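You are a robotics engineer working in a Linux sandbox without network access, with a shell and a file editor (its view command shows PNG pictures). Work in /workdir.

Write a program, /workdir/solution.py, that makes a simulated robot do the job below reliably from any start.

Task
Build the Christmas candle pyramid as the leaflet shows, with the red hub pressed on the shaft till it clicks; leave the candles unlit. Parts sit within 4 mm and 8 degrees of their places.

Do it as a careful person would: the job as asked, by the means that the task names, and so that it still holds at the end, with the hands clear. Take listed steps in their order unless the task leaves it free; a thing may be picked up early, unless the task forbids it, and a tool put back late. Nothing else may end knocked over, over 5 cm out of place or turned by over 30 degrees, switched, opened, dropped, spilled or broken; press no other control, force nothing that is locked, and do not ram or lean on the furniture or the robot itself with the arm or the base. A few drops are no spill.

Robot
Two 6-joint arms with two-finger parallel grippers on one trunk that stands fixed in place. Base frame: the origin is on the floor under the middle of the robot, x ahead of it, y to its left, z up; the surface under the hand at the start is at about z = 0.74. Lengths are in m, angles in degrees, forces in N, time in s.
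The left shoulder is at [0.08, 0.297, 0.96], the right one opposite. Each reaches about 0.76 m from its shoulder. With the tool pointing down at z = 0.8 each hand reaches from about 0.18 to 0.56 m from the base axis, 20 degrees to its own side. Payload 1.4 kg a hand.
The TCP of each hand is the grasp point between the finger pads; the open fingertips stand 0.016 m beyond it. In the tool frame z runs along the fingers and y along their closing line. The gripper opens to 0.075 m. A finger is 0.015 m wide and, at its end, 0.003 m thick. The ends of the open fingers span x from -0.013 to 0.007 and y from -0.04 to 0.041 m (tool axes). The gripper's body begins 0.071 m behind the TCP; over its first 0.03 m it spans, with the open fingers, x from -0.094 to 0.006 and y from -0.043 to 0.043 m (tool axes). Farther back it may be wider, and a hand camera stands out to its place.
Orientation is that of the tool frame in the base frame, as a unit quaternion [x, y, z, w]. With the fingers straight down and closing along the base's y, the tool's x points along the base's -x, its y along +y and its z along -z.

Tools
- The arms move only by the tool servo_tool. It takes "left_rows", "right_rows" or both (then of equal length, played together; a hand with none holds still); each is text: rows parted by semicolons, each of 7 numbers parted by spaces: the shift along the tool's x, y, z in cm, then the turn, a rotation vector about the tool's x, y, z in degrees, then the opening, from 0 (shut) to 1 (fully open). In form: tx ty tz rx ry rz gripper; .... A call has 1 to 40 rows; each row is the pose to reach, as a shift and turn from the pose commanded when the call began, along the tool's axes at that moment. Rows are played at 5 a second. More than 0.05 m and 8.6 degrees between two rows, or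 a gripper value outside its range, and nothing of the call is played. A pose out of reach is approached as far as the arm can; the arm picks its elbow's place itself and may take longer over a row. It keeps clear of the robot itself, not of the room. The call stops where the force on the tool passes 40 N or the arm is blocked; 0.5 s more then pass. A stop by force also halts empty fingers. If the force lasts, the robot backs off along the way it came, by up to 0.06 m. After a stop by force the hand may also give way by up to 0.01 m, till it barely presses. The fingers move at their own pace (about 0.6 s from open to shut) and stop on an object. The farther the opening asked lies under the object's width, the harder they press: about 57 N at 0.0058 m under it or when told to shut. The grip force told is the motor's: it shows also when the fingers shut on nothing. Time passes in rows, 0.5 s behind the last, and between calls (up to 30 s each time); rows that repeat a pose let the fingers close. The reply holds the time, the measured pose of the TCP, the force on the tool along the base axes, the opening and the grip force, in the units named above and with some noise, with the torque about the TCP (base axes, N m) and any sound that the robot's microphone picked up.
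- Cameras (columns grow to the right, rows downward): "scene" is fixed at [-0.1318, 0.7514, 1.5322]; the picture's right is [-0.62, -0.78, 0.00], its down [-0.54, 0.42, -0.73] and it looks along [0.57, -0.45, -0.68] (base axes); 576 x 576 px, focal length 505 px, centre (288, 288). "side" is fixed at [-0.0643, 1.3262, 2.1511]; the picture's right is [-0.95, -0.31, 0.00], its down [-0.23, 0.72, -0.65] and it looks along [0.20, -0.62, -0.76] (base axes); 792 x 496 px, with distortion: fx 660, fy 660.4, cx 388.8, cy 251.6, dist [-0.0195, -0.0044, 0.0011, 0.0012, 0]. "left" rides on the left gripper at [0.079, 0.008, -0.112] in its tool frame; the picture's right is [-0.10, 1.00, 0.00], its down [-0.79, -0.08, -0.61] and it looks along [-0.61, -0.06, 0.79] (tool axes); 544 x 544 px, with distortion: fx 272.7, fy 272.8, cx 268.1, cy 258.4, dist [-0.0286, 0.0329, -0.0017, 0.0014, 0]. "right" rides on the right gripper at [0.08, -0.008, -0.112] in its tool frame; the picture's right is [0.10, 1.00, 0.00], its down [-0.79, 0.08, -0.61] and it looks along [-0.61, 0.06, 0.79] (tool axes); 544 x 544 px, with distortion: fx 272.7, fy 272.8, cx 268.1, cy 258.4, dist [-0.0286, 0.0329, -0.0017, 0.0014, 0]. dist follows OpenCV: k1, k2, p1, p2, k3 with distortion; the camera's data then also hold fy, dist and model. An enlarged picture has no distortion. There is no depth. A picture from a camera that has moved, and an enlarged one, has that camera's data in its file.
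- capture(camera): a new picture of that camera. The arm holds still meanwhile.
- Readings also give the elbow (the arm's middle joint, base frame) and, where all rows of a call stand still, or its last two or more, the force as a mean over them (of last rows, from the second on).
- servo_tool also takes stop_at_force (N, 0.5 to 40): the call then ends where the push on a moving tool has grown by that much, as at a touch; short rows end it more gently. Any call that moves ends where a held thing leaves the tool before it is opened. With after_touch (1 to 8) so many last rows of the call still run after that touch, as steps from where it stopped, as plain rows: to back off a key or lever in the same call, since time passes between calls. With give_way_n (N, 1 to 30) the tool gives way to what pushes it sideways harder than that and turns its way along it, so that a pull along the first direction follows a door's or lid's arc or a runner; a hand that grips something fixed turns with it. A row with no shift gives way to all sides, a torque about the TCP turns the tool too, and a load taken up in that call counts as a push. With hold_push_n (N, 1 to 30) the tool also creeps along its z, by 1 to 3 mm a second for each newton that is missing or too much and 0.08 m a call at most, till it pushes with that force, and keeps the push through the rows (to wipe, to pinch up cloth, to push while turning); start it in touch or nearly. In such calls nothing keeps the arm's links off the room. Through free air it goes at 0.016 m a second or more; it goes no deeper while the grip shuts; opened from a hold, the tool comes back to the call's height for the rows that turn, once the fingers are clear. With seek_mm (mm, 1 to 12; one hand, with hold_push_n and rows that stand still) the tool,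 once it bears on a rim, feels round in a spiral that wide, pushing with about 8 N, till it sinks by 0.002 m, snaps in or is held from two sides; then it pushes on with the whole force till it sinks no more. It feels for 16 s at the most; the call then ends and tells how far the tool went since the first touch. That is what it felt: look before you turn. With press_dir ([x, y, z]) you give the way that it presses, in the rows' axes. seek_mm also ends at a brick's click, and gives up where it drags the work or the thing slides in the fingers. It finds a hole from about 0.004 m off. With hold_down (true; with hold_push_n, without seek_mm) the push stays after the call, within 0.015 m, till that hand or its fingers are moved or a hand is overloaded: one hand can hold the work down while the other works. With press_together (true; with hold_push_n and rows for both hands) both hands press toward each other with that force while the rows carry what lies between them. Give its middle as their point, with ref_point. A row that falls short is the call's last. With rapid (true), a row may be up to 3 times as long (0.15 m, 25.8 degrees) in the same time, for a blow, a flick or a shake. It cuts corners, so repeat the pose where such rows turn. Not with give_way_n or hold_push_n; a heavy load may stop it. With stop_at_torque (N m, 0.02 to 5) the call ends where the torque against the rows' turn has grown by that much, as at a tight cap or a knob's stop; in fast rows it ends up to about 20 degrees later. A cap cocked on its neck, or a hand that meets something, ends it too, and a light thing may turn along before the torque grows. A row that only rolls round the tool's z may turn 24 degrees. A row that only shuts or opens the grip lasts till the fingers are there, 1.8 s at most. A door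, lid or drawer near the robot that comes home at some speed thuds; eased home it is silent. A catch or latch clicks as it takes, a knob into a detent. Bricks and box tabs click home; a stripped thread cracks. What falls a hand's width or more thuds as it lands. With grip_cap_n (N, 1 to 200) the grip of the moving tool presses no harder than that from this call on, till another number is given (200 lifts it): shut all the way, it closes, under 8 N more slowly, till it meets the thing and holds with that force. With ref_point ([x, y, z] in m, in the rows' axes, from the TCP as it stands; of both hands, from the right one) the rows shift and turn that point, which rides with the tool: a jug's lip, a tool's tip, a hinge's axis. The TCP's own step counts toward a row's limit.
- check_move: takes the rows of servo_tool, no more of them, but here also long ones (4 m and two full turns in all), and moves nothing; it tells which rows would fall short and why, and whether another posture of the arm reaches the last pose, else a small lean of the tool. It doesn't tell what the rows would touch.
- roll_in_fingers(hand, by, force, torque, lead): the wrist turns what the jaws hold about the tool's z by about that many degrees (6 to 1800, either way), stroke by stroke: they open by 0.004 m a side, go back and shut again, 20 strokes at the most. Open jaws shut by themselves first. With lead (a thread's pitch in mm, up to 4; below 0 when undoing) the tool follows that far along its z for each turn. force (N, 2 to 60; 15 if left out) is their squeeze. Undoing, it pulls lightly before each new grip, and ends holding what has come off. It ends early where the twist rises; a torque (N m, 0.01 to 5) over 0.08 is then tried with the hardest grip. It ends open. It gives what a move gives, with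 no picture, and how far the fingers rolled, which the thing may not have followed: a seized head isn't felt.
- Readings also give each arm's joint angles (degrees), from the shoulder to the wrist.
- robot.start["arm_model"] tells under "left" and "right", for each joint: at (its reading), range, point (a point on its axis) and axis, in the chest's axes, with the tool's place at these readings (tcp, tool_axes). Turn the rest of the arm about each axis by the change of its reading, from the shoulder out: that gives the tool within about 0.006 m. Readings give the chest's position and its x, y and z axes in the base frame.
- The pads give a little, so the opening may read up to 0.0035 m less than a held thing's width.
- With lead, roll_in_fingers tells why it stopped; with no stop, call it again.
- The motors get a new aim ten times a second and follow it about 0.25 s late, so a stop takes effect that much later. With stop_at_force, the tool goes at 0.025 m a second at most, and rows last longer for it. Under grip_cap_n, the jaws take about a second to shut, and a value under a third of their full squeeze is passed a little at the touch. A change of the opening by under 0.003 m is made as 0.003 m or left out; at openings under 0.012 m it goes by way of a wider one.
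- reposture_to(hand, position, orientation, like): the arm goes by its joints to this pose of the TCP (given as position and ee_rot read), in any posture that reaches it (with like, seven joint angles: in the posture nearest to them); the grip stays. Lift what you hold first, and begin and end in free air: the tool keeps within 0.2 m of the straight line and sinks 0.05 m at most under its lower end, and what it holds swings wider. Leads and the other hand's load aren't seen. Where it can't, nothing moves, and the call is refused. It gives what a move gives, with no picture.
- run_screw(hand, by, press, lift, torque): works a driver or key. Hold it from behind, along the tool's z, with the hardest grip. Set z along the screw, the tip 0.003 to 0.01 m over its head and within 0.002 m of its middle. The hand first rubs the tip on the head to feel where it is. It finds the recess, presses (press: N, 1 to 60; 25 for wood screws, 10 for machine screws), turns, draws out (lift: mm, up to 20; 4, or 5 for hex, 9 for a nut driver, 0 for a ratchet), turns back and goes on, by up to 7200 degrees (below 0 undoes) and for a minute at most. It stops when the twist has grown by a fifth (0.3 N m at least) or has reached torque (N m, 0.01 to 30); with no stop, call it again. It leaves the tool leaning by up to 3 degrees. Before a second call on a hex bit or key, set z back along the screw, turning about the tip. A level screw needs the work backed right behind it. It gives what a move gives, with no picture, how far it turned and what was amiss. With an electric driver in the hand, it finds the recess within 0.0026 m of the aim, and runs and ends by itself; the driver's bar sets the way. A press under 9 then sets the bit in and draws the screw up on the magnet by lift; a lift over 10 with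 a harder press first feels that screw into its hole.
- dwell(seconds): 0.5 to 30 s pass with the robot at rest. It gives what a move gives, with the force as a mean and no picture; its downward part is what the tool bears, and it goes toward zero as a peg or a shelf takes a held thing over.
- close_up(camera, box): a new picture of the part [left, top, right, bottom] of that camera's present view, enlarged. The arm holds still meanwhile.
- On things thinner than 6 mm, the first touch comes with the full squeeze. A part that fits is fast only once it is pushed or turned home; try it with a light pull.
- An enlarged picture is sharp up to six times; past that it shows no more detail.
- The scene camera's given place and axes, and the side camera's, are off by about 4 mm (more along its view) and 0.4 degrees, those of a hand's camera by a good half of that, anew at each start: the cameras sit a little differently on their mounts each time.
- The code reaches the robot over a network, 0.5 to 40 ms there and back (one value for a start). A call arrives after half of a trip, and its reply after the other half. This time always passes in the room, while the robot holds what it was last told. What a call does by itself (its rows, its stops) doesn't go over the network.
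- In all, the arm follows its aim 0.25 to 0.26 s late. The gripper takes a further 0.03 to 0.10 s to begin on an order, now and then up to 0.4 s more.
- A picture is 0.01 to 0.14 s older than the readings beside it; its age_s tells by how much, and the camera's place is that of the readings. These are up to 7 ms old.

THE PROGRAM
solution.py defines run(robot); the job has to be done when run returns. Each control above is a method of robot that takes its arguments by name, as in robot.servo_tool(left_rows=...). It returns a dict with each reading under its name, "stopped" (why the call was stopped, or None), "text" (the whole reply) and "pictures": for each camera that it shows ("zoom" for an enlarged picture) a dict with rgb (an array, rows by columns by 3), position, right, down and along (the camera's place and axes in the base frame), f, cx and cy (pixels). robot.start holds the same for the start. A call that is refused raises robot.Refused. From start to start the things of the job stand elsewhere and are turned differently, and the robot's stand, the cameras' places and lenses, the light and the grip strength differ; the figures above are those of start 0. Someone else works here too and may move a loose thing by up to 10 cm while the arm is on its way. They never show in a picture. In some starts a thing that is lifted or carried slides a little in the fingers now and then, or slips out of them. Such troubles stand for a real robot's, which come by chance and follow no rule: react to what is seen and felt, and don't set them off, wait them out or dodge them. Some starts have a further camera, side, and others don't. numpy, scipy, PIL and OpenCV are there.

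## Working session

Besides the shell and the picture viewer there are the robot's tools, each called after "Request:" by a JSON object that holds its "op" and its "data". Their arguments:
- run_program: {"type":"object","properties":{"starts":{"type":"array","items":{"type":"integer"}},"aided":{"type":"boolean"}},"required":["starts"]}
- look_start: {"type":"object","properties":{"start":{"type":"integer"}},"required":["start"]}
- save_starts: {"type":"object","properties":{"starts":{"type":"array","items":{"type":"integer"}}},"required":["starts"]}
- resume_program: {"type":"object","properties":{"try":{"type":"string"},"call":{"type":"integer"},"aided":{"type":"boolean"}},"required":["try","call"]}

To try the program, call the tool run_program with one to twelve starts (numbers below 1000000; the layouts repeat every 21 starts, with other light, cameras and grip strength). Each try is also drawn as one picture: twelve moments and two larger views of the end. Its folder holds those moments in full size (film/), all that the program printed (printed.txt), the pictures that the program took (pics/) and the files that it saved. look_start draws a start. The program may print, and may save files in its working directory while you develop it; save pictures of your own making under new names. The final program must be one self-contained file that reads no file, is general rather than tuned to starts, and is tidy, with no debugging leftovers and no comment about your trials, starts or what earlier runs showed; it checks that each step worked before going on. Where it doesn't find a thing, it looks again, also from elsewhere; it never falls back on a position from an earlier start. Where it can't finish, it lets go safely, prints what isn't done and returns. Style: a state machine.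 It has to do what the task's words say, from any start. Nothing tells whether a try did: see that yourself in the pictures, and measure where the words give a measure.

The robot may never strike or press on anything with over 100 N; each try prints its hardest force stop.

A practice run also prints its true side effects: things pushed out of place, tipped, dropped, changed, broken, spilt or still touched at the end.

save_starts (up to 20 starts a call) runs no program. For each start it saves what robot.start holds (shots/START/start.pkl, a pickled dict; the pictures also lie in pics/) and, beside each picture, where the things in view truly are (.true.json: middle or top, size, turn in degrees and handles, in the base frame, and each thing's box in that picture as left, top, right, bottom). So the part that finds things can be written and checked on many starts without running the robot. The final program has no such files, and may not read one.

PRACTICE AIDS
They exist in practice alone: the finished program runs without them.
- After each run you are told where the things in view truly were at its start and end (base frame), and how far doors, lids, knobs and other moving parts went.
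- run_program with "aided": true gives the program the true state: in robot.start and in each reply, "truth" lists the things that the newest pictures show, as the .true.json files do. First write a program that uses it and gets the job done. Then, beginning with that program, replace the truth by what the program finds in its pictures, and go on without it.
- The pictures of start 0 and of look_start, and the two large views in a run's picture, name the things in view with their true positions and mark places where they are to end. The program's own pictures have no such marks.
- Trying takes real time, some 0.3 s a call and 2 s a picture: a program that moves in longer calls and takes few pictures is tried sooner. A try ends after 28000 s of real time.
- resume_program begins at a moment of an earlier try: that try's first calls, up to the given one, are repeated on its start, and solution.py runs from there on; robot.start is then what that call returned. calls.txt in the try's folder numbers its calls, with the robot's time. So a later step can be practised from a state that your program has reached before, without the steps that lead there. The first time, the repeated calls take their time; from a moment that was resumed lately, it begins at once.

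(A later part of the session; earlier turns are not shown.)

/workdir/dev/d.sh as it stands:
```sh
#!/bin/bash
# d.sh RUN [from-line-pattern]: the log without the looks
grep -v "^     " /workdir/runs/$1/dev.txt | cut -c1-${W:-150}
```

```bash
cd /workdir && cat src/k_job.py src/j_hands.py
```

```text
# ---------------------------------------------------------------------------------------------
# The job as a state machine. Each state is a method that returns the next state.
# ---------------------------------------------------------------------------------------------

Step = collections.namedtuple('Step', 'name seats pivot')
MOST_STATES, MOST_TROUBLES, MOST_TROUBLES_IN_A_ROW = 700, 40, 9


class Job:
    def __init__(self, robot):
        self.robot, self.world = robot, World(robot)
        self.hands = Hands(self.world)
        self.base, self.turntable, self.snowman, self.cross, self.hub = (
            self.world.named(name)[0] for name in ('base', 'turntable', 'snowman', 'cross', 'hub'))
        base, turntable = self.base, self.turntable

        def seats(carrier, radius, angles, z, depth, slack=1.5):
            return [Seat(carrier, pose(polar(radius * MM, angle * DEG, z * MM), rz(angle * DEG)), depth * MM, slack * MM)
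                    for angle in angles]

        self.steps = [Step('turntable', seats(base, 0, [0], 6, 12), None),
                      Step('snowman', seats(turntable, 35, [180], 16, 7), turntable),
                      Step('tree', seats(turntable, 35, [60, -60], 16, 7), turntable),
                      Step('pillar', seats(base, 73.5, [45, -45, 135, -135], 8, 10), None),
                      Step('cross', seats(base, 0, [0], 133, 12, 2), None),
                      Step('candle', seats(base, 85, [0, 90, -90, 180], 6, 12), base),
                      Step('hub', seats(turntable, 0, [30], 163, 17, 8), turntable),
                      Step('paddle', seats(self.hub, 19, range(0, 360, 60), 7, 13), turntable)]
        self.step = self.route = self.trouble = self.motion = None
        self.clicked, self.shaken, self.twist, self.most_seated = False, False, 0.0, 0
        self.tries, self.troubles = collections.Counter(), 0

    def run(self, state=None):
        state = state or self.survey
        for _ in range(MOST_STATES):
            log('==', state.__name__, 'call', self.robot.n, 'cpu %.0f' % time.process_time())
            try:
                state = state()
            except Exception as trouble:
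                log('!! trouble', repr(trouble), '' if isinstance(trouble, (Blocked, Lost)) else __import__('traceback').format_exc())
                self.trouble, self.troubles, self.shaken = trouble, self.troubles + 1, True
                state = self.recover if self.troubles < MOST_TROUBLES and self.may('recover', MOST_TROUBLES_IN_A_ROW) else None
            if state is None:
                break
        self.finish()

    def may(self, what, most):
        """Counts a try at something since the last part was seated. Returns whether it is allowed."""
        self.tries[what] += 1
        return self.tries[what] <= most

    def free_seats(self, step):
        return [seat for seat in step.seats if not any(part.seat is seat for part in self.world.parts)]

    # ----- finding the parts

    def survey(self):
        """Looks over the whole kit, checks what is known of each part and searches for the others."""
        world, views = self.world, []
        left, right = world.arms
        if not world.things:
            right.glide(right.stand @ pose((0.27, -0.22, 1.02), tool_axes(0, 0)), 30 * MM)
        for arm in world.arms:
            if arm.gain is None and arm is right:
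                right.anchor = left.stand @ pose(right.root)
                right.moved_to(right.reading)
            if arm.gain is None:
                world.find_tray(arm)
            else:
                arm.forget()
            stations = [(spot + world.rng.normal(0, 0.015, 2) * bool(self.troubles), slant + world.rng.normal(0, 0.15, 2) * bool(self.troubles), spin)
                        for spot, slant, spin in STATIONS[arm.side]]
            taken = world.tour(arm, stations, 0.35)
            if len(taken) < len(stations):
                world.find_tray(arm)
                taken = world.tour(arm, stations, 0.35)
            views += taken
        unchecked = world.things
        for _ in range(4):
            for thing in sorted(unchecked, key=lambda thing: len(thing.chain())):
                if all(part.known for part in thing.chain()):
                    unchecked.remove(thing)
                    self.check(thing, views)
            if len(world.things) < len(world.parts):
                self.search_seats(views)
            if len(world.things) < len(world.parts):
                world.find(views, *WHOLE_KIT)
        self.shaken = False
        if len(world.things) < len(world.parts):
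            raise NoWay('not in sight: ' + ', '.join(part.kind.name for part in world.parts if not part.known))
        return self.choose

    def check(self, thing, views):
        if thing is self.turntable and thing.seat:
            self.world.find_turn(thing, views)
        if not self.world.confirm(thing, thing.T, views, True):
            thing.lose()
        elif thing.seat and not self.fixed(thing) and not thing.seat.takes(thing):
            thing.unseat()

    def fixed(self, thing):
        """Whether later parts sit on the thing, and so show that it sits well."""
        if thing.kind.name == 'pillar':
            return bool(self.cross.seat)
        return thing in (self.turntable, self.cross, self.hub) and self.clicked or len(self.world.riders(thing)) > 1

    def search_seats(self, views):
        """A part that has slipped from the fingers may have fallen into its place."""
        for step in self.steps:
            for seat in self.free_seats(step):
                part = next((part for part in self.world.named(step.name) if not part.known), None)
                if part and (seat.carrier.seat or seat.carrier is self.base and self.base.known):
                    if self.world.confirm(part, seat.T, views, False) and seat.takes(part):
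                        part.attach(seat.carrier, part.covariance)
                        part.seat = seat

    # ----- the leaflet's steps

    def choose(self):
        """Takes up the first step that isn't done."""
        world, base = self.world, self.base
        seated = sum(bool(part.seat) for part in world.parts)
        if seated > self.most_seated:
            self.most_seated, self.tries = seated, collections.Counter()
        if self.shaken:
            return self.survey
        self.step = next((step for step in self.steps if self.free_seats(step)), None)
        if self.hub.seat and not self.clicked:
            return self.press
        if self.step is None:
            return self.inspect
        if self.step.name not in ('hub', 'paddle') and not self.tries['turn']:
            if abs(self.twist) > 12 * DEG and self.may('turn back', 2):
                self.motion = base, -self.twist, np.zeros(3)
                return self.steer
            if base.T[0, 3] > 18 * MM and self.may('shift', 2):
                self.motion = base, 0.0, vec(0, np.clip(base.T[1, 3], -20 * MM, 20 * MM), 0) - base.T[:3, 3] * (1, 1, 0)
                return self.steer
        return self.plan

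    def router(self, tight=False):
        """The seats at the back come first, as the parts in front would be in the way."""
        world, step = self.world, self.step
        things = [thing for thing in world.named(step.name) if not thing.seat]
        things = [thing for thing in things if world.holder(thing)] or [thing for thing in things if not buried(world, thing)] or things
        seats = self.free_seats(step)
        if step.name in ('pillar', 'tree'):
            farthest = max(seat.T[0, 3] for seat in seats)
            seats = [seat for seat in seats if seat.T[0, 3] > farthest - 40 * MM]
        return Router(world, things, seats[:1] if step.name == 'candle' else seats, step.pivot or self.base, tight)

    def plan(self):
        """Chooses how the next part gets to its seat. The longer that takes, the less it asks of a route."""
        world, step = self.world, self.step
        if step.name == 'snowman':
            self.hands.study(self.snowman)
        t0 = time.time()  # dev
        span = 0 if not step.pivot else 90 if step.pivot is self.base else 45 if step.name == 'hub' else 180
        turns = [turn * DEG for turn in range(15 - span, span, 15) if turn]
        good = GOOD - max(self.tries['pass'] + self.tries['turn'] - 2, 0) * MM
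        route = self.router().best(turns, good)
        if route.score < 2 * MM and not any(arm.held for arm in world.arms):
            route = max(route, self.router(tight=True).best(turns, good), key=SCORE)
        self.route = route
        log('   route', step.name, '%.1f' % (route.score * 1000), [(g.arm.side, round(math.acos(-g.G[2, 2]) / DEG), np.round(apply(g.G, (-.003, 0, .006)) * 1000)) for g in route.grips], 'turn %.0f' % (route.turn / DEG), '%.1fs' % (time.time() - t0))
        if not route.score:
            raise NoWay('no grip brings the %s to its place' % step.name)
        if route.turn:
            self.tries['turn'] += 1
            self.motion = step.pivot, route.turn, np.zeros(3)
            return self.steer
        return self.take if not world.holder(route.thing) else self.hand_over if route.grips else self.put

    def steer(self):
        """Turns the rotor or the base, or shifts the base, stroke by stroke."""
        world = self.world
        carrier, turn, shift = self.motion
        handles = world.riders(self.hub) if carrier is self.turntable and self.clicked else [carrier]
        handle, grip, share = stroke(world, handles, carrier, turn, shift)
        if not grip:
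            raise NoWay('the %s cannot be moved' % carrier.kind.name)
        log('   stroke', carrier.kind.name, handle.kind.name, grip.arm.side, 'lean %.0f' % (math.acos(-grip.G[2, 2]) / DEG), 'at', grip.G[:3, 3] * 1000, '%.0f' % (turn / DEG), shift * 1000, 'share %.2f' % share, '%.1f' % (grip.score * 1000))
        before = carrier.T
        self.hands.steer(handle, carrier, grip, turn * share, shift * share)
        moved = gap(before, carrier.T)
        log('   moved', moved[:3] * 1000, moved[3:] / DEG)
        self.twist += moved[5] * (carrier is self.base)
        self.motion = carrier, turn and turn - moved[5], shift * (1 - share)
        more = abs(self.motion[1]) > 7 * DEG or share < 1 and np.any(shift)
        return self.steer if more and self.may('stroke', 12) else self.plan if any(arm.held for arm in world.arms) else self.choose

    def take(self):
        self.hands.take(self.route.thing, self.route.grips[0])
        return self.plan

    def hand_over(self):
        self.tries['pass'] += 1
        self.hands.hand_over(self.route.thing, self.route.grips[1], self.route.posture)
        return self.plan

    def put(self):
        """The cross slides down the shaft, over its shoulder, before it meets the pillars."""
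        thing, guides = self.route.thing, []
        arm = self.world.holder(thing)
        score, seat, T = self.router().seating(0.0)
        log('   put', arm.side, 'lean %.0f' % (math.acos(-T[2, 2]) / DEG), seat.T[:3, 3] * 1000, '%.1f' % (score * 1000))
        if thing is self.cross:
            axes = (inv(self.turntable.T) @ seat.T)[:3, :3]
            guides = [Seat(self.turntable, pose(EZ * z * MM, axes), 8 * MM, 5.5 * MM) for z in (172, 156)]
        clicks = arm.clicks
        self.hands.put(arm, guides + [seat], T)
        self.clicked |= thing is self.hub and arm.clicks > clicks
        return self.plan if arm.held else self.verify

    def verify(self):
        """A part that doesn't sit well is taken out and put in again."""
        thing = self.route.thing
        if thing is self.snowman:
            self.hands.study(thing)
        if not thing.seat.takes(thing) and not (thing is self.hub and self.clicked) and self.may('again', 4):
            thing.unseat()
        return self.choose

    def press(self):
        grip = pressing_grip(self.world, self.hub)
        if not grip or not self.may('press', 4):
            raise NoWay('the hub cannot be pressed home')
        clicks = grip.arm.clicks
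        try:
            self.hands.press(self.hub, grip)
        finally:
            self.clicked = grip.arm.clicks > clicks
        self.clicked |= self.tries['press'] > 1 and self.hub.seat.miss(self.hub)[2] > -1.2 * MM
        return self.choose

    def inspect(self):
        """Brings the snowman to the front and looks everything over once more."""
        turn = -yaw_of(self.turntable.local)
        if abs(turn) > 5 * DEG and self.may('front', 3):
            self.motion = self.turntable, turn, np.zeros(3)
            return self.steer
        return self.survey if self.may('inspect', 1) else None

    # ----- troubles and the end

    def recover(self):
        """Goes on with a part that is still in the hand, unless it is others that have to be looked for."""
        trouble = self.trouble
        self.hands.get_free(str(trouble) if 'left the tool' in str(trouble) else '')
        if self.route:
            self.route.thing.failures += 1
        for arm in self.world.arms:
            if arm.held:
                elsewhere = isinstance(trouble, Lost) and trouble.thing is not arm.held
                return self.plan if self.hands.regain(arm) and not elsewhere and arm.held.failures % 3 else self.lay_down
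        return self.survey

    def lay_down(self):
        self.hands.lay_down(next(arm for arm in self.world.arms if arm.held))
        return self.survey

    def finish(self):
        """Empties the hands, takes them away and tells what isn't done."""
        for arm in self.world.arms:
            if arm.held:
                    self.hands.lay_down(arm)
            for arm in self.world.arms:
                arm.held = None
            self.hands.get_free('')
        for arm in self.world.arms:
                self.world.park(arm)
        undone = ['%s (%d)' % (step.name, len(self.free_seats(step))) for step in self.steps if self.free_seats(step)]
        undone += ['pressing the hub'] * (not self.clicked)
        print('Not done: %s. Last trouble: %s.' % (', '.join(undone), self.trouble) if undone else 'The pyramid is built.')


def run(robot):
    Job(robot).run()


# ---------------------------------------------------------------------------------------------
# Handling: each step is aimed and checked through the hands' cameras.
# ---------------------------------------------------------------------------------------------

HOVER = 5 * MM


class Lost(Exception):
    """A thing is not where it was believed to be."""

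    def __init__(self, thing):
        super().__init__('the %s is not where it was' % thing.kind.name)
        self.thing = thing


def resting(scale):
    """How a thing may slide and turn on what it lies on."""
    return spread(vec(1, 1, 0.2) * scale, vec(0.15, 0.15, 1) * scale)


def in_hand(thing, scale):
    """How a thing may shift and swing between the pads, in the tool's axes."""
    lever = np.eye(6)
    lever[:3, 3:] = np.cross(thing.local[:3, 3], np.eye(3))
    return lever @ spread(vec(2, 0.5, 2) * scale, vec(1.5, 4, 1.5) * scale) @ lever.T


def play(thing, scale):
    """How a thing may have moved, and each of the parts that carry it."""
    noises = {}
    for part in thing.chain():
        if isinstance(part, Thing):
            if part.parent is None:
                noises[part] = resting(scale) if part.kind.holds else spread(vec(1, 1, 0) * scale, vec(0, 0, 0.6) * scale)
            elif isinstance(part.parent, Thing):
                noises[part] = spread(vec(0.3, 0.3, 0.15) * scale, vec(0.6, 0.6, 2) * scale)
            else:
                noises[part] = in_hand(part, scale / 2)
    return noises


def stirred(T, radius, count):
    """Poses on a level spiral out from T, and T again."""
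    return [shifted(T, polar(radius * math.sqrt(k / count), k * 1.1)) for k in range(count + 1)] + [T]


class Hands:
    def __init__(self, world):
        self.world = world

    def sight(self, eyes, things, scale, reaches, spot=None, wide=2):
        """Measures things, and what carries them, in enlarged pictures of a spot from each of the eyes and whole
        ones from so many of them. Where they fit badly, it searches wider. Raises Lost for one that isn't there."""
        spot = spot or (things[0].middle, things[0].shape.radius * 1.15 + 5 * MM)
        views = [arm.snap() for arm in eyes[:wide]] + [arm.snap(*spot) for arm in eyes]

        def attempt(scale, reaches):
            fit = self.world.match(eyes, views, {part: noise for thing in things for part, noise in play(thing, scale).items()}, reaches)
            shares = [share * (count >= 20) if count >= 40 or thing is things[0] else 1
                      for thing in things for share, count in [fit.support(thing)]]
            return min(shares), things[np.argmin(shares)], fit

        share, weakest, fit = attempt(scale, reaches)
        if share < 0.62:
            wider = attempt(7, (20, 12, 6, *reaches[-2:]))
            if wider[0] > max(share + 0.12, 0.55):
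                share, weakest, fit = wider
        if share < 0.42:
            raise Lost(weakest)
        self.world.accept(fit)
        return views

    def face(self, thing, views):
        """Finds out which way the snowman faces, or which side of a paddle is up."""
        solids = [solid for solid in self.world.solids() if solid is not thing]
        if thing.kind.name == 'snowman':
            thing.facing = respin(thing, thing.facing + spin_scores(thing.T, thing.shape.spots, views, solids + [thing]))
            log('   facing', '%.1f' % thing.facing.max(), '%.1f' % thing.facing[12:-12].max(), 'yaw %.0f' % (yaw_of(thing.T) / DEG))
        elif thing.shape.flat:
            own, twin = twins(Frame(thing.T, None, thing.shape))
            merits = [refine(frame, views, solids, 1, (4, 2, 1.2))[1] for frame in (own, twin)]
            log('   twin', np.array(merits))
            if merits[1] > merits[0] + 1:
                thing.local = thing.local @ inv(thing.T) @ twin.T

    def study(self, thing):
        """Looks at the snowman from one side after another till it is clear which way it faces."""
        for k in range(4):
            if thing.facing[0] - max(thing.facing[12:-12].max(), 0) > 4:
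                break
            toward = -thing.T[:3, 0] - 0.5 * EZ + self.world.rng.normal(0, 0.2 * k, 3)
            arm = self.world.go_to_see(thing.middle, 0.2, toward)
            self.face(thing, self.sight([arm], [thing], 1, (8, 4, 2, 1.2)))

    def close_on(self, thing, grip):
        """Goes to just behind the grip's pose, aims, goes in and shuts the fingers."""
        arm = grip.arm
        self.world.travel(arm, arm.angles(thing.T @ grip.G @ pose((0, 0, -BACK_OFF)))[0], grip.opening)
        self.sight([arm], [thing], 2, (9, 5, 2.5, 1.2))
        arm.glide(thing.T @ grip.G @ pose((0, 0, -12 * MM)), 10 * MM)
        for _ in range(4):
            arm.hover(thing.T @ grip.G)
            self.sight([arm], [thing], 0.5, (4, 2, 1.2))
            miss = gap(arm.hand.T, thing.T @ grip.G)[:3] @ arm.hand.T[:3, :3]
            log('   grasp miss', miss * 1000)
            if (np.abs(miss) < vec(2.2, 1.5, 2.2) * MM).all():
                break
        arm.set_grip(0)
        log('   width', arm.width * 1000, grip.width * 1000)
        if not -5 * MM < arm.width - grip.width < 6 * MM:
            arm.set_grip(grip.opening)
            raise Lost(thing)

    def hold(self, arm, thing):
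        thing.attach(arm.hand, spread(0.5, 0.5))
        arm.held, thing.seat, thing.facing = thing, None, thing.facing * 0.6

    def open(self, arm):
        arm.held = None
        arm.set_grip(arm.width + LEAVE_GAP + 2 * MM)

    def back_off(self, arm):
        arm.glide(arm.hand.T @ pose((0, 0, -BACK_OFF)), 8 * MM)

    def lift(self, arm):
        """Raises the hand till what it holds is clear of all else."""
        T = shifted(np.array([arm.hand.T] * 5), np.outer((25, 35, 45, 55, 65), EZ) * MM)
        q, room = arm.angles(T)
        arm.glide(T[np.argmax((room > 0) & (self.world.space(arm).clearance(q, arm.width, arm.load()) > 2 * MM))], 6 * MM)

    def take(self, thing, grip):
        arm = grip.arm
        self.world.park(self.world.other(arm))
        self.close_on(thing, grip)
        self.hold(arm, thing)
        self.lift(arm)
        self.face(thing, self.sight([arm], [thing], 2, (7, 4, 2, 1.2)))

    def hand_over(self, thing, grip, posture):
        world, taker = self.world, grip.arm
        giver = world.other(taker)
        world.park(taker)
        world.travel(giver, posture)
        self.sight([giver], [thing], 2, (7, 4, 2, 1.2))
        self.close_on(thing, grip)
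        self.hold(taker, thing)
        self.open(giver)
        self.back_off(giver)
        self.face(thing, self.sight([taker], [thing], 2, (7, 4, 2, 1.2)))
        world.park(giver)

    def measure(self, eyes, seat, scale, reaches, strain=0.0, wide=1):
        """How far the held thing is off a seat's axis and above its floor."""
        arm, thing = eyes[0], eyes[0].held
        spot = (seat.T[:3, 3] + EZ * seat.depth + thing.middle) / 2, max(50 * MM, 0.85 * thing.shape.radius)
        arm.strain = strain
        try:
            views = self.sight(eyes, [thing, seat.carrier], scale, reaches, spot, wide)
        finally:
            arm.strain = 0.0
        if wide > 1:
            self.face(thing, views)
        miss = seat.miss(thing)
        log('   at', (miss[:3] + EZ * seat.depth) * 1000, miss[3:] / DEG, 'short', arm.shortfall() * 1000, arm.force)
        return norm(miss[:2]), -miss[2]

    def insert(self, eyes, seat):
        """Lines the held thing up over a seat, feels for the hole and lowers the thing into it."""
        arm, thing = eyes[0], eyes[0].held

        def over(height):
            return shifted(seat.goal(thing), EZ * height) @ inv(thing.local)

        for attempt in range(8):
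            for _ in range(3):
                arm.hover(over(seat.depth + HOVER))
                if self.measure(eyes, seat, 0.5, (4, 2, 1))[0] < 2.2 * MM:
                    break
            arm.creep([over(seat.depth + MM)] + stirred(over(seat.depth - 3.5 * MM), min(1.5 + attempt / 2, 3) * MM, 6 + 2 * attempt))
            aside, height = self.measure(eyes, seat, 0.6, (4, 2, 1), 0.3)
            stalls = 0
            while height > seat.slack and stalls < 3:
                if height > seat.depth - 1.5 * MM and (aside > 1.1 * MM or stalls):
                    break
                before, push = height, 2 * stalls + 1.5 * (seat.slack < 2 * MM)
                arm.creep(stirred(over(max(height - (4 if stalls else 9) * MM, 0)), MM, 5), push)
                aside, height = self.measure(eyes, seat, 0.7, (5, 2.5, 1.2), push / 6)
                stalls += height > before - 1.5 * MM
            if height <= seat.slack:
                return
            arm.creep([shifted(arm.hand.T, EZ * (seat.depth + 2 * HOVER - height))])
        raise Blocked('it does not go in')

    def put(self, arm, seats, T):
        """Brings the held thing through some guides into the last of the seats, where the hand's pose will be T."""
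        world, thing, seat = self.world, arm.held, seats[-1]
        world.park(world.other(arm))
        mouth = seats[0].T[:3, 3] + EZ * seats[0].depth
        world.travel(arm, arm.angles(shifted(T, mouth + EZ * 15 * MM - seat.T[:3, 3]))[0])
        eyes = world.watch(arm, mouth + np.vstack([with_z(ring(12 * MM, 4), z * MM) for z in (2, 20)]), [thing])
        log('   eyes', len(eyes), [unit(mouth - eye.camera.T[:3, 3]) for eye in eyes], norm(mouth - eyes[-1].camera.T[:3, 3]))
        self.measure(eyes, seats[0], 2, (8, 4, 2, 1.2), wide=2)
        if norm(seats[0].miss(thing)[3:]) > 20 * DEG:
            return
        for stage in seats:
            self.insert(eyes, stage)
        arm.creep([arm.hand.T])
        thing.attach(seat.carrier, spread(0.8, 1.5))
        thing.seat, thing.facing = seat, thing.facing * 0.3
        self.open(arm)
        self.back_off(arm)
        self.face(thing, self.sight(eyes, [thing, seat.carrier], 1.5, (5, 2.5, 1.2)))
        log('   final', seat.miss(thing) / vec(MM, MM, MM, DEG, DEG, DEG), 'at', thing.local[:3, 3] * 1000)

    def press(self, thing, grip):
        """Presses a thing straight down, harder and harder, till it clicks."""
        arm = grip.arm
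        self.world.park(self.world.other(arm))
        self.close_on(thing, grip)
        T, clicks = arm.hand.T, arm.clicks
        T = shifted(T, EZ * min(thing.seat.miss(thing)[2], 0))
        log('   press', arm.side, 'lead', arm.lead(arm.q, -EZ * 25) / DEG, 'miss', thing.seat.miss(thing)[:3] * 1000)
        try:
            for push in np.linspace(MOST_PUSH / 6, MOST_PUSH, 6):
                if arm.clicks == clicks:
                    arm.creep([T, T], push)
                    log('   push', push, 'defl', (arm.aim() - arm.reading) / DEG, 'force', arm.force, 'short', arm.shortfall() * 1000)
        finally:
            arm.creep([T])
        self.open(arm)
        self.back_off(arm)
        self.sight([arm], [thing], 2, (7, 4, 2, 1.2))
        log('   pressed', thing.seat.miss(thing) / vec(MM, MM, MM, DEG, DEG, DEG), 'at', thing.local[:3, 3] * 1000, 'base', thing.chain()[-1].T[:3, 3] * 1000)

    def steer(self, handle, carrier, grip, turn, shift):
        """Turns and shifts a carrier by a handle: itself or a part that sits on it."""
        arm = grip.arm
        self.world.park(self.world.other(arm))
        self.close_on(handle, grip)
        start, parent = arm.hand.T, carrier.parent
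        shares = np.linspace(0, 1, 2 + int(max(abs(turn) / (5 * DEG), norm(shift) / (5 * MM))))[1:]
        q = arm.angles(np.array([steering(carrier, turn * share, shift * share) @ start for share in shares]))[0]
        try:
            arm.follow(q, 8 * MM)
        finally:
            motion = arm.hand.T @ inv(start)
            drift = (apply(motion, carrier.T[:3, 3]) - carrier.T[:3, 3]) * (1, 1, 0)
            T = steering(carrier, yaw_of(motion), drift * (parent is None)) @ carrier.T
            carrier.local = T if parent is None else inv(parent.T) @ T
        log('   steered', yaw_of(motion) / DEG, drift * 1000, arm.force)
        self.open(arm)
        self.back_off(arm)
        self.sight([arm], [handle], 3, (12, 7, 3.5, 1.5))

    # ----- after a trouble

    def get_free(self, dropped):
        """Finds out what the hands still hold. An empty one opens and backs off; then a full one rises."""
        world = self.world
        reply = world.arms[0].robot.dwell(seconds=1)
        for arm in world.arms:
            arm.take_in(reply)
            arm.droop = np.zeros(3)
            if arm.held and (arm.width < 2 * MM or arm.side in dropped):
                arm.held.lose()
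                arm.held = None
        for arm in sorted(world.arms, key=lambda arm: bool(arm.held)):
            if not arm.held and not arm.grip:
                self.open(arm)
            with contextlib.suppress(NoWay):
                if world.space(arm).clearance(arm.q, arm.width, arm.load()) < 6 * MM:
                    self.lift(arm) if arm.held else self.back_off(arm)

    def regain(self, arm):
        """Finds the held thing, however it has slid between the pads. Returns whether it did."""
        world, thing, pads = self.world, arm.held, arm.hand.T[:3, 3]
        eyes = world.watch(arm, pads + with_z(ring(25 * MM, 4), -20 * MM), [thing])
        views = world.look(eyes, pads - EZ * 0.4 * thing.shape.radius, 1.6 * thing.shape.radius, (9, 5, 2.5))[0]
        frames = [Frame(T, None, thing.shape) for T in slid_poses(thing, views, world.rng)]
        frame, share = best_fit(frames, views, [solid for solid in world.solids() if solid is not thing], 3, (9, 5, 2.5))
        log('   regain', '%.2f' % share, gap(thing.T, frame.T) / vec(MM, MM, MM, DEG, DEG, DEG))
        if share < 0.5:
            return False
        thing.local, thing.covariance, thing.facing = inv(arm.hand.T) @ frame.T, spread(1.5, 2), thing.facing * 0.3
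        return True

    def lay_down(self, arm):
        world, thing = self.world, arm.held
        world.park(world.other(arm))
        T = resting_pose(world, arm)
        world.travel(arm, arm.angles(shifted(T, EZ * 20 * MM))[0])
        arm.glide(T, 4 * MM)
        thing.unseat()
        self.open(arm)
        self.back_off(arm)
```

```bash
cd /workdir && W=130 dev/d.sh 031_start9 | grep -v "confirm\|^== choose\|^== plan\|^== verify\|   at \[\|grasp miss\|found\|eyes" | head -220
```

```text
== survey call 0 cpu 2
   route turntable 12.9 [('right', 36, array([  1.,  -0., 137.]))] turn 0 0.6s
== take call 43 cpu 56
   width 6.8 8.0
   route turntable 13.0 [] turn 0 0.0s
== put call 54 cpu 57
   put right lean 36 [ 0.02 -0.03  6.  ] 13.0
   final [ 0.33  0.28  0.17  0.09  0.08 -0.  ] at [-0.33 -0.28  5.83]
   facing 5.5 0.0 yaw -106
   route snowman 11.8 [('right', 48, array([ 1.,  0., 45.]))] turn 0 0.6s
== take call 83 cpu 59
   width 20.299999999999997 22.0
   facing 12.2 1.3 yaw -104
   route snowman 8.8 [] turn 0 0.0s
== put call 103 cpu 60
   put right lean 47 [-24.61 -25.24  21.71] 8.8
   facing 20.9 4.0 yaw -134
   facing 20.4 2.2 yaw -131
   final [ 0.31 -1.    0.02 -0.86 -0.05 -2.31] at [-34.49   0.92  15.97]
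   route tree 9.2 [('right', 60, array([-2., -3., 50.]))] turn 0 1.6s
== take call 129 cpu 64
   width 16.299999999999997 18.000000000000004
   route tree 10.1 [] turn 0 0.0s
== put call 148 cpu 65
   put right lean 64 [33.87 -8.51 21.86] 10.1
   final [ 0.45  0.7  -0.24  0.23  0.01 -0.  ] at [ 16.69 -30.5   16.25]
   route tree 11.7 [('left', 48, array([ 2., -1., 50.]))] turn 0 1.1s
== take call 181 cpu 69
   width 16.299999999999997 18.000000000000004
   route tree 12.3 [] turn 0 0.0s
== put call 196 cpu 70
   put left lean 52 [-8.53 33.84 22.29] 12.3
   final [-0.16  0.33 -0.52 -0.01  0.04 -0.  ] at [17.39 29.96 16.52]
   route pillar 13.0 [('left', 36, array([  0.,  -0., 118.]))] turn 0 2.1s
== take call 221 cpu 73
   width 14.0 16.0
   route pillar 13.0 [] turn 0 0.0s
== put call 236 cpu 74
   put left lean 36 [51.88 52.01  7.73] 13.0
   final [-0.21 -0.4   0.48  0.15  0.07 -0.  ] at [52.18 52.37  7.52]
   route pillar 13.0 [('right', 36, array([  0.,  -0., 118.]))] turn 0 1.3s
== take call 261 cpu 77
   width 14.200000000000001 16.0
   route pillar 13.0 [] turn 0 0.0s
== put call 273 cpu 77
   put right lean 36 [ 52.29 -52.08   7.73] 13.0
   final [-0.36  0.08  0.39  0.11  0.02 -0.  ] at [ 52.33 -52.05   7.61]
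   route pillar 13.0 [('right', 30, array([ -0.,   0., 118.]))] turn 0 1.2s
== take call 298 cpu 80
   width 14.0 16.0
   route pillar 13.0 [] turn 0 0.0s
== put call 313 cpu 81
   put right lean 30 [-51.84 -52.25   7.95] 13.0
   final [ 0.11 -0.28  0.36 -0.39  0.12  0.  ] at [-52.08 -51.7    7.64]
   route pillar 12.9 [('right', 36, array([  0.,  -0., 118.]))] turn 0 0.6s
== take call 338 cpu 83
   width 14.200000000000001 16.0
   route pillar 13.0 [] turn 0 0.0s
== put call 350 cpu 84
   put right lean 36 [-51.77  51.9    7.97] 13.0
   final [ 0.12  0.21  0.52 -0.05  0.04  0.  ] at [-52.09  51.76   7.48]
   route cross 12.4 [('right', 42, array([-1., -1., 23.]))] turn 0 0.4s
== take call 375 cpu 86
   width 26.1 27.400000000000002
   route cross 12.9 [] turn 0 0.0s
== put call 387 cpu 87
   put right lean 42 [  0.39  -0.01 132.86] 12.9
   final [-0.36 -0.47 -0.1   0.03  0.09 -0.03] at [  0.36   0.47 133.1 ]
   route candle 10.1 [('left', 15, array([ 0.,  0., 56.]))] turn 75 7.4s
== steer call 436 cpu 96
   stroke base base left lean 23 at [ -3.29 100.08  26.26] 75 [0. 0. 0.] share 1.00 9.3
   width 10.4 8.0
   steered 73.45331442600477 [-3.25  3.49 -0.  ] [-3.61  4.19 -0.54]
   moved [-1.78  2.51  0.  ] [-0.    0.   72.53]
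   route candle 12.8 [('left', 15, array([ 0.,  0., 56.]))] turn 0 3.4s
== take call 453 cpu 100
   width 12.6 14.0
!! trouble Lost('the candle is not where it was') 
== recover call 467 cpu 101
   regain 0.78 [-1.48 -0.68  0.23 -3.53  2.2   0.13]
   route candle 12.8 [] turn 0 0.0s
== put call 473 cpu 102
   put left lean 19 [24.06 83.8   5.67] 12.8
   final [-0.84  0.36 -0.86 -0.13  0.62 -0.  ] at [84.91 -0.91  6.86]
== survey call 500 cpu 104
   rotor 0.74 -0.307113141600349
== steer call 538 cpu 109
   stroke base base left lean 23 at [-100.08    3.29   26.26] -73 [0. 0. 0.] share 1.00 8.7
   width 10.7 8.0
   steered -71.358220709877 [-0.26 -6.49  0.  ] [ 0.91 -4.3   0.5 ]
   moved [ 0.79 -5.1  -0.06] [  0.05   0.06 -70.6 ]
   route candle 12.9 [('left', 15, array([-0., -0., 56.]))] turn 0 1.9s
== take call 553 cpu 112
   width 12.7 14.0
!! trouble Lost('the candle is not where it was') 
== recover call 567 cpu 113
   regain 0.76 [-1.15 -4.66  2.25 -7.97  0.35  0.82]
   route candle 12.7 [] turn 0 0.0s
== put call 573 cpu 114
   put left lean 22 [-3.44 82.    6.05] 12.7
   final [ 0.06  0.39 -0.47  0.01  0.24  0.  ] at [-0.08 84.61  6.47]
== survey call 599 cpu 116
   rotor 0.77 0.6483805534673155
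   route candle 12.5 [('right', 30, array([ 0.,  0., 56.]))] turn 0 1.6s
== take call 638 cpu 121
   width 12.6 14.0
   route candle 12.4 [] turn 0 0.0s
== put call 649 cpu 121
   put right lean 30 [  2.23 -88.11   6.  ] 12.4
   final [-1.02  0.07 -0.6   0.    0.61 -0.  ] at [  1.02 -85.11   6.6 ]
   route candle 12.9 [('left', 42, array([-0.,  0., 56.]))] turn 0 1.9s
== take call 674 cpu 124
   width 12.6 14.0
   route candle 12.8 [] turn 0 0.0s
== put call 686 cpu 125
   put left lean 43 [-85.58  -5.74   5.87] 12.8
   final [-0.12 -0.12 -0.68  0.06  0.03  0.  ] at [-84.88   0.11   6.68]
   route hub 12.4 [('right', 42, array([-2., -1., 34.]))] turn 0 0.4s
== take call 711 cpu 127
   width 13.4 16.0
   route hub 13.0 [] turn 0 0.0s
== put call 723 cpu 127
   put right lean 43 [ -0.4   -3.04 168.1 ] 13.0
   final [ 0.54  0.05 -3.83 -0.17 -0.06 -0.13] at [ -0.41   0.35 166.83]
== press call 748 cpu 128
   width 13.5 16.0
   press left lead [-0.05  5.97  3.57  7.24  0.12  0.06] miss [ 0.63  0.08 -3.87]
   push 6.0 defl [ 0.05  0.8   1.74  1.66  0.17 -0.06] force [-1.06  0.46 19.59] short [-2.33  2.18  1.03]
   push 12.0 defl [ 0.06  2.05  1.07  4.32  0.22 -0.01] force [-1.65  1.94 26.18] short [-0.09  1.   10.03]
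!! trouble Blocked('stopped in row 6 (left hand): the force on the tool passed its limit at 43 N (the readings are from after the 
== recover call 761 cpu 129
== survey call 764 cpu 129
   rotor 0.81 0.8578562511576944
== press call 801 cpu 133
!! trouble NoWay('out of reach') 
== recover call 809 cpu 134
== survey call 811 cpu 134
   rotor 0.74 -0.11999990550878942
== press call 848 cpu 139
   width 13.5 16.0
   press left lead [-0.05  6.05  3.55  7.28 -2.86  0.05] miss [-0.46 -0.85 -2.45]
!! trouble NoWay('out of reach') 
== recover call 866 cpu 140
== survey call 869 cpu 140
   rotor 0.74 0.1260638318264217
== press call 906 cpu 146
   width 13.5 16.0
   press left lead [-0.05  6.06  3.57  7.41 -2.74  0.01] miss [-0.1  -0.82 -2.37]
!! trouble NoWay('out of reach') 
== recover call 924 cpu 147
== survey call 927 cpu 147
   rotor 0.74 0.11484613174901717
== press call 964 cpu 154
!! trouble NoWay('the hub cannot be pressed home') 
== recover call 964 cpu 155
== survey call 965 cpu 155
   rotor 0.76 0.37049858945390146
== press call 1003 cpu 159
!! trouble NoWay('the hub cannot be pressed home') 
== recover call 1003 cpu 159
== survey call 1004 cpu 159
   rotor 0.80 0.16064367967938833
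== press call 1042 cpu 163
!! trouble NoWay('the hub cannot be pressed home') 
== recover call 1042 cpu 163
== survey call 1043 cpu 163
   rotor 0.75 -0.005870652430091828
== press call 1081 cpu 170
!! trouble NoWay('the hub cannot be pressed home') 
== recover call 1081 cpu 170
== survey call 1082 cpu 170
   rotor 0.74 -0.14399804332848817
== press call 1120 cpu 176
!! trouble NoWay('the hub cannot be pressed home') 
== recover call 1120 cpu 176
== survey call 1121 cpu 176
   rotor 0.82 0.04747962111101587
== press call 1159 cpu 179
!! trouble NoWay('the hub cannot be pressed home') 
```

```bash
cd /workdir && cat src/h_world.py
```

```text
# ---------------------------------------------------------------------------------------------
# The parts: how each may be held, and what is known of where it is.
# ---------------------------------------------------------------------------------------------

SPIN = 10 * DEG
SIGHT = ry(-16 * DEG) @ EZ
TILTS = np.concatenate([np.arange(-165, 0, 15), np.arange(0, 60, 6), np.arange(60, 181, 15)]) * DEG
HOLDERS = {'turntable': [(45, -319, 1)], 'cross': [(45, -192, 0)],
           'pillar': [(-88, -138 - 46 * k, 2) for k in range(4)], 'candle': [(-162, -55 - 48 * k, 0) for k in range(4)],
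           'paddle': [(x, y, 7.5) for x in (-140, -4) for y in (170, 245, 320)]}
WHOLE_KIT = vec(-0.33, -0.41), vec(0.14, 0.48)
STATIONS = {'left': [((-0.05, 0.03), (0, 0), 0), ((-0.19, 0.12), (0, 0.2), -0.6), ((-0.18, 0.32), (0, -0.1), 0.6),
                     ((0.02, 0.28), (0.2, 0), 0), ((-0.08, 0.2), (0.5, 0), 0), ((-0.2, 0.25), (0, 0.5), -1.2),
                     ((-0.19, -0.05), (0, -0.2), 0)],
            'right': [((-0.19, -0.3), (0, 0), 0), ((-0.17, -0.1), (0, 0), 0.6), ((0, -0.12), (0.3, 0), 0),
                      ((0, -0.3), (0.2, 0), -0.6), ((-0.14, -0.22), (0.4, 0.3), 0)]}


class Kind:
    """count: how many the kit has. rolls: the turns about x at which it may rest.
    period: the turn about z that leaves it as good as before. A hold is a spot, its width, how far it lies beyond
    the TCP, a turn of the closing line about x, and how much less it is liked than the best. In mm and degrees."""

    def __init__(self, name, shape, count, rolls, period, holds):
        self.name, self.shape, self.count, self.holds = name, shape, count, holds
        self.rolls, self.period = vec(*rolls) * DEG, period * DEG
        self.tries = 80 if name in ('snowman', 'paddle') else 12 * count + 12
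        self.round = self.period < 1.5 * SPIN
        self.spins = pose(rotation=rz(np.arange(1 if shape.flat else 36) * SPIN))
        self.likes = self.spins[::round(self.period / SPIN)]

    def prepare(self, arm):
        """Lists the poses of the hand, in the part's frame, in which only the pads meet the part."""
        grasps = []
        for (spot, width, depth, roll, cost), tilt in itertools.product(self.holds, TILTS):
            for flip in (0, math.pi) if self.shape.flat else (0,):
                axes = rx(roll * DEG) @ tool_axes(0, tilt, flip)
                G = self.spins @ pose(vec(*spot) * MM - axes @ vec(-2.5 - 0.2 * (9 - depth), 0, depth) * MM, axes)
                points = apply(inv(G[:9:2]), self.shape.skin)
                if min(hand_distance(arm, points, (width + extra) * MM).min() for extra in (4, 12)) > 0.5 * MM:
                    grasps.append((G, np.full(len(G), width * MM), np.full(len(G), cost * MM)))
        self.grasps, self.widths, self.costs = (np.concatenate(column) for column in zip(*grasps or rim_grasps()))


def rim_grasps():
    """The base is held by its rim, one finger's tip dipped into a candle's hole, the hand tilted clear of the cross."""
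    for side, lean, tilt in itertools.product((1, -1), (12, 21, 30), (0, 9, 12)):
        axes = rx(-side * tilt * DEG) @ tool_axes(0, lean * DEG)
        G = pose(rotation=rz(np.arange(4) * math.pi / 2)) @ pose((vec(0, side * 85, 18) - axes @ vec(0.7, -side * 13.6, 11)) * MM, axes)
        yield G, np.full(4, 8 * MM), np.full(4, (abs(lean - 21) / 12 + tilt ** 2 / 60) * MM)


def make_kinds():
    def along(*holds):
        return [((0, 0, z), width, depth, 0, cost) for z, width, depth, cost in holds]

    stem = [((x, 0, 18.3), 10.3 + 3.5 * askew, depth, roll, 2.5 * askew + cost)
            for x, depth, cost in ((22, 7, 0), (36, 7, 1), (8, 11, 3), (20, 11, 1), (33, 11, 2), (46, 11, 2.5))
            for roll in range(0, 180, 15) for askew in [abs(math.sin(2 * roll * DEG)) ** 0.7]]
    return {kind.name: kind for kind in (
        Kind('base', base_shape(), 1, [0], 90, []),
        Kind('candle', candle_shape(), 4, [0, 0, 90], 10, along((56, 14, 6, 0), (38, 14, 8, 0.5), (22, 14, 6, 1))),
        Kind('pillar', pillar_shape(), 4, [0, 0, 90], 10, along((119, 16, 5, 0), (68, 15, 6, 0), (17, 16, 5, 1))),
        Kind('tree', tree_shape(), 2, [0, 103], 10, along((34, 24, 9, 0.5), (20, 30, 7, 0), (47, 18, 10, 1))),
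        Kind('hub', hub_shape(), 1, [0, 0, 90, 140], 60, along((31, 16, 6, 0), (31, 16, 9, 0.5), (11, 57.8, 7, 3))),
        Kind('cross', cross_shape(), 1, [0, 0, 170], 90, along((18, 27.4, 9, 0), (20, 27.4, 9, 0.5), (21, 27.4, 10, 1))),
        Kind('turntable', turntable_shape(), 1, [0, 0, 12, 109], 10,
             along((140, 8, 3, 0), (100, 8, 3, 0), (65, 8, 3, 0), (170, 5, 6, 3))),
        Kind('snowman', snowman_shape(), 1, [0, 94], 360, along((44, 22, 7, 0), (19, 28, 7, 1))),
        Kind('paddle', paddle_shape(), 6, np.arange(5, 360, 15), 360, stem))}


class Thing(Frame):
    """A part. Its covariance is in its parent's axes. For the snowman, facing gathers what tells its spin."""

    def __init__(self, kind):
        super().__init__(pose(), None, kind.shape)
        self.kind, self.seat, self.known, self.failures = kind, None, False, 0
        self.covariance, self.facing = spread(1.5, 1.5), np.zeros(len(SPINS))

    def attach(self, parent, covariance):
        super().attach(parent)
        self.covariance = covariance

    def unseat(self):
        self.attach(None, spread(1.5, 1.5))
        self.seat = None

    def lose(self):
        self.unseat()
        self.known, self.facing = False, 0 * self.facing


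class Seat:
    """A place of the leaflet, in the frame of the part that carries it, how far a part sinks into it,
    and how much of that it may be short when it is let go."""

    def __init__(self, carrier, local, depth, slack=1.5 * MM):
        self.carrier, self.local, self.depth, self.slack = carrier, local, depth, slack

    @property
    def T(self):
        return self.carrier.T @ self.local

    def goal(self, thing):
        """The thing's pose in the seat that needs the least turn from its present one."""
        yaw, period = yaw_of(inv(self.T) @ thing.T), thing.kind.period
        return self.T @ pose(rotation=rz(yaw if thing.kind.round else round(yaw / period) * period))

    def miss(self, thing):
        return gap(thing.T, self.goal(thing))

    def takes(self, thing):
        """Whether the thing sits in the seat, well within what the leaflet allows."""
        miss = self.miss(thing)
        return norm(miss[:2]) < 3 * MM and abs(miss[2]) < self.slack + 1.2 * MM and norm(miss[3:]) < 6.5 * DEG


class World:
    def __init__(self, robot):
        self.kinds = make_kinds()
        self.tray = Frame(pose(), None, tray_shape())
        self.arms = [Arm(robot, 'left'), Arm(robot, 'right')]
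        self.parts = [Thing(kind) for kind in self.kinds.values() for _ in range(kind.count)]
        self.unseen = Frame(pose(), None, Shape(grain=12).box(-120, 130, -390, 0, 180, 185).done())
        self.rng = np.random.default_rng(0)
        for kind in self.kinds.values():
            kind.prepare(self.arms[0])

    @property
    def things(self):
        return [part for part in self.parts if part.known]

    def named(self, name):
        return [part for part in self.parts if part.kind.name == name]

    def other(self, arm):
        return self.arms[arm is self.arms[0]]

    def holder(self, thing):
        return next((arm for arm in self.arms if arm.held is thing), None)

    def riders(self, carrier):
        return [thing for thing in self.things if carrier in thing.chain()]

    def hands(self):
        return [solid for arm in self.arms for solid in arm.solids()]

    def solids(self):
        return [self.tray] + self.things + self.hands()

    def space(self, arm, skip=(), alone=False):
        """Till the tall turntable has been found, the hands stay above it wherever it may be."""
        skip = list(skip) + self.riders(arm.hand) + (self.riders(self.other(arm).hand) if alone else [])
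        return Space(arm, [self.tray] + [thing for thing in self.things if thing not in skip]
                     + [self.unseen] * (not self.things), None if alone else self.other(arm))

    # ----- looking

    def match(self, arms, views, loose, reaches):
        """Fits the hands by the tray, and the loose things (each with how far it may have moved) with them.
        Nothing is changed till the fit is accepted."""
        free = {arm.hand: arm.doubt() for arm in arms} | {thing: thing.covariance + noise for thing, noise in loose.items()}
        before = [frame.local for frame in free]
        fit = Fit(views, [self.tray] + list(loose), self.solids(), free, reaches)
        fit.arms, fit.views, fit.poses = arms, views, [frame.local for frame in free]
        for frame, local in zip(free, before):
            frame.local = local
        return fit

    def accept(self, fit):
        for frame, local in zip(fit.free, fit.poses):
            frame.local = local
        for arm in fit.arms:
            arm.learn(fit.spread(arm.hand))
        for thing in fit.free[len(fit.arms):]:
            thing.covariance = fit.spread(thing)

    def look(self, arms, spot, radius, reaches):
        """A whole and an enlarged picture from each arm. Returns them and whether they showed where the hands are."""
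        fit = self.match(arms, [arm.snap() for arm in arms] + [arm.snap(spot, radius) for arm in arms], {}, reaches)
        if fit.support()[0] > 0.45:
            self.accept(fit)
        return fit.views, fit.support()[0] > 0.45

    def locate(self, arm):
        """Finds the tray in one picture without a close guess. Returns whether it did."""
        view, best = arm.snap(), (0.62, None)
        view.gain = None
        Fit([view], arm.fingers, arm.solids(), {arm.camera: spread(2.5, 0.2)}, (6, 3, 1.5))
        arm.stalk.local = pose(arm.camera.local[:3, 3])
        for camera in camera_guesses(view, [self.tray]):
            arm.hand.local = camera @ inv(arm.camera.local)
            share, count = Fit([view], [self.tray], self.solids(), {arm.hand: spread(15, 2)}, (12, 8, 5, 2.5)).support()
            if count > 150 and share > best[0]:
                best = share, arm.hand.local
        found = best[1]
        if found is not None:
            arm.anchor = shifted(arm.anchor, (found - arm.true_pose(arm.state))[:3, 3] * (1, 1, 0))
            arm.doubt()
            arm.hand.local = found
            arm.learn(spread(3, 0.5))
            arm.gain = view.balance(self.tray)
            self.accept(self.match([arm], [view], {}, (5, 2.5, 1.5)))
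        arm.moved_to(arm.reading)
        return found is not None

    def find_tray(self, arm):
        self.park(self.other(arm))
        for x, y in itertools.product((-0.13, -0.19, -0.07), (0, -0.07, 0.07)):
            self.travel(arm, self.vantage(arm, vec(x, y + (0.08 if arm.side == 'left' else -0.15), 0), 0.42, vec(0.3, 0, -1)))
            if self.locate(arm):
                return
        raise Blocked('the tray is not in sight')

    def tour(self, arm, stations, distance):
        """Views from above each station: a spot, the slant of the sight and the hand's spin."""
        views = []
        self.park(self.other(arm))
        for spot, slant, spin in stations:
            with contextlib.suppress(NoWay):
                self.travel(arm, self.vantage(arm, vec(*spot, 0), distance, vec(*slant, -1), spin))
                taken, sure = self.look([arm], vec(*spot, 0), distance / 2, (14, 7, 3.5, 1.5))
                views += [view.keep(self.hands()) for view in taken if sure]
        return views

    def confirm(self, thing, T, views, unseen):
        """Whether the views show the thing at about this pose, which it then takes. Where they hardly show
        that place at all, the answer is unseen."""
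        frame = Frame(T, None, thing.shape)
        solids = [self.tray] + [other for other in self.things if other is not thing]
        refine(frame, best_views(views, frame, 6), solids, 2, (6, 4, 3), not thing.known)
        share, count = frame.seen
        log('   confirm', thing.kind.name, '%.2f/%d' % frame.seen, gap(T, frame.T) / vec(MM, MM, MM, DEG, DEG, DEG))
        if count < 50:
            return unseen
        if share > 0.55:
            self.adopt(thing, frame.T, thing.parent)
        return share > 0.55

    def find_turn(self, rotor, views):
        """The rotor spins at a touch. Finds its turn by all that rides on it."""
        riders, start, best = self.riders(rotor), rotor.local, (0, rotor.local)
        views = best_views(views, rotor, 4)
        for k in range(36):
            rotor.local = start @ pose(rotation=rz(k * SPIN))
            fit = Fit(views, riders, [self.tray] + self.things, {rotor: spread(0.3, (0.1, 0.1, 5))}, (9, 4))
            share = np.mean([share for share, count in map(fit.support, riders) if count > 20] or [0]) + 0.05 * (k == 0)
            best = max(best, (share, rotor.local), key=operator.itemgetter(0))
            if k == 0 and share > 0.75:
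                break
        rotor.local = best[1]
        log('   rotor', '%.2f' % best[0], yaw_of(inv(start) @ rotor.local) / DEG)

    def find(self, views, low, high):
        """Looks in a box for the parts that aren't known, first in the tray's holders."""
        hints = [(self.kinds[name], pose(vec(*spot) * MM)) for name in HOLDERS for spot in HOLDERS[name]]
        evidence = Evidence([view for view in views if view.dist is not None], low, high)
        for thing in self.things:
            evidence.explain(thing)
        for kind in self.kinds.values():
            missing = [part for part in self.named(kind.name) if not part.known]
            if missing:
                solids = [thing for thing in self.things if not any(part in thing.chain() for part in missing)]
                guesses = [(1, T) for hint, T in hints if hint is kind] + evidence.guesses(kind.shape, kind.rolls, self.rng)
                for part, frame in zip(missing, detect(kind, len(missing), views, guesses, [self.tray] + solids)):
                    self.adopt(part, frame.T)
                    evidence.explain(part)
                    log('   found', kind.name, '%.2f' % frame.share, part.T[:3, 3] * 1000, 'tilt %.0f yaw %.0f' % (math.acos(min(1, part.T[2, 2])) / DEG, yaw_of(part.T) / DEG))

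    def adopt(self, part, T, parent=None):
        """Of the poses that look alike, takes the one nearest to the last. The base lies flat on the tray."""
        likes = T @ pose(rotation=rz(np.arange(part.shape.symmetry) * 2 * math.pi / part.shape.symmetry))
        T = min(likes, key=lambda like: norm(gap(part.T, like)[3:]))
        part.known, part.parent, part.local = True, None, T
        part.attach(parent, spread(1.5, 1.5))
        if not part.kind.holds:
            part.local, part.covariance = pose(T[:3, 3] * (1, 1, 0), rz(yaw_of(T))), spread((1.5, 1.5, 0.1), (0.05, 0.05, 1))

    # ----- going places

    def travel(self, arm, q, opening=None):
        """Takes the arm, with what it holds, to a posture by a free way."""
        way = self.space(arm).way(arm.q, q, max(arm.width, opening or 0), arm.load())
        if way is None:
            raise NoWay('no free way')
        if opening is not None:
            arm.grip = opening / FULL_OPENING
        arm.droop = np.zeros(3)
        arm.follow([q for q in way for _ in range(2)][:-1], 30 * MM)

    def first_free(self, arm, q, margin, wish=None):
        space = self.space(arm)
        for some in np.array_split(q, 1 + len(q) // 12):
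            for posture in some[space.clearance(some, arm.width, arm.load()) > margin]:
                if wish is None or wish(posture):
                    return posture
        raise NoWay('no free place for the hand')

    def park(self, arm):
        """Takes the arm out of the other's way."""
        side = np.sign(arm.root[1])
        q, room = arm.angles(arm.stand @ pose([(0.24, side * y, z) for z in (1.02, 1.06) for y in (0.38, 0.33, 0.28, 0.24, 0.2)],
                                              tool_axes(0, 8 * DEG)))
        q = self.first_free(arm, q[room > 0], 15 * MM)
        if np.abs(q - arm.q).max() > 10 * DEG:
            self.travel(arm, q)

    def outlooks(self, arm, spot, distance):
        """Postures in which the hand's camera sees a spot above the fingers, their sights, spins and costs."""
        bearing = math.atan2(*(spot - arm.footing()[:3, 3])[1::-1])
        headings, leans, spins, stretch = (grid.ravel() for grid in np.meshgrid(
            bearing + np.arange(-60, 61, 20) * DEG, np.arange(-20, 71, 10) * DEG, np.arange(-90, 91, 30) * DEG, (1, 1.25, 1.6)))
        axes = tool_axes(headings, leans, spins)
        sight = axes @ SIGHT
        q, room = arm.angles(pose(spot - sight * distance * stretch[:, None] - axes @ arm.camera.local[:3, 3], axes))
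        cost = stretch + 0.1 * np.abs(q[:, 4]) + 0.02 / np.maximum(room, 1e-3)
        return [column[room > 0.05] for column in (q, sight, spins, cost)]

    def vantage(self, arm, spot, distance, toward=-EZ, spin=0.0):
        """A free posture from which the hand's camera sees a spot, looking about that way."""
        q, sight, spins, cost = self.outlooks(arm, spot, distance)
        return self.first_free(arm, q[np.argsort(cost + norm(sight - unit(toward)) + 0.2 * np.abs(spins - spin))[:240]], 15 * MM)

    def go_to_see(self, spot, distance, toward):
        """Brings the free hand that can best look that way at a spot there, and returns its arm."""
        def cost(arm):
            _, sight, _, costs = self.outlooks(arm, spot, distance)
            return (costs + norm(sight - unit(toward))).min(initial=9)

        arm = min((arm for arm in self.arms if not arm.held), key=cost)
        if not self.other(arm).held:
            self.park(self.other(arm))
        self.travel(arm, self.vantage(arm, spot, distance, toward))
        return arm

    def watch(self, worker, points, skip):
        """Brings the other hand's camera to see some points across the worker's line of sight. Returns the arms that see."""
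        arm, spot = self.other(worker), points.mean(0)
        q, sight, spins, cost = self.outlooks(arm, spot, 0.27)
        across = np.abs(sight @ unit(spot - worker.camera.T[:3, 3]))
        solids = [solid for solid in self.things + worker.solids() if solid not in skip]

        def clear_view(posture):
            eye = apply(arm.pose_at(posture), arm.camera.local[:3, 3])
            rays = eye + (points - eye) * np.linspace(0, 1, 20)[:, None, None]
            hidden = (norm(rays[..., None, :] - worker.balls_at(worker.q)) < LINK_RADII).any((0, 2))
            for solid in solids:
                back = inv(solid.T)
                hidden |= solid.shape.hides(apply(back, eye), apply(back, points), 0.5 * MM)
            return hidden.mean() < 0.25

        try:
            order = np.argsort(0.6 * cost + 2 * across ** 2 + np.abs(sight[:, 2] + 0.6) + 0.05 * np.abs(spins))
            self.travel(arm, self.first_free(arm, q[order[:400]], 16 * MM, clear_view))
        except NoWay:
            return [worker]
        return [worker, arm]
```

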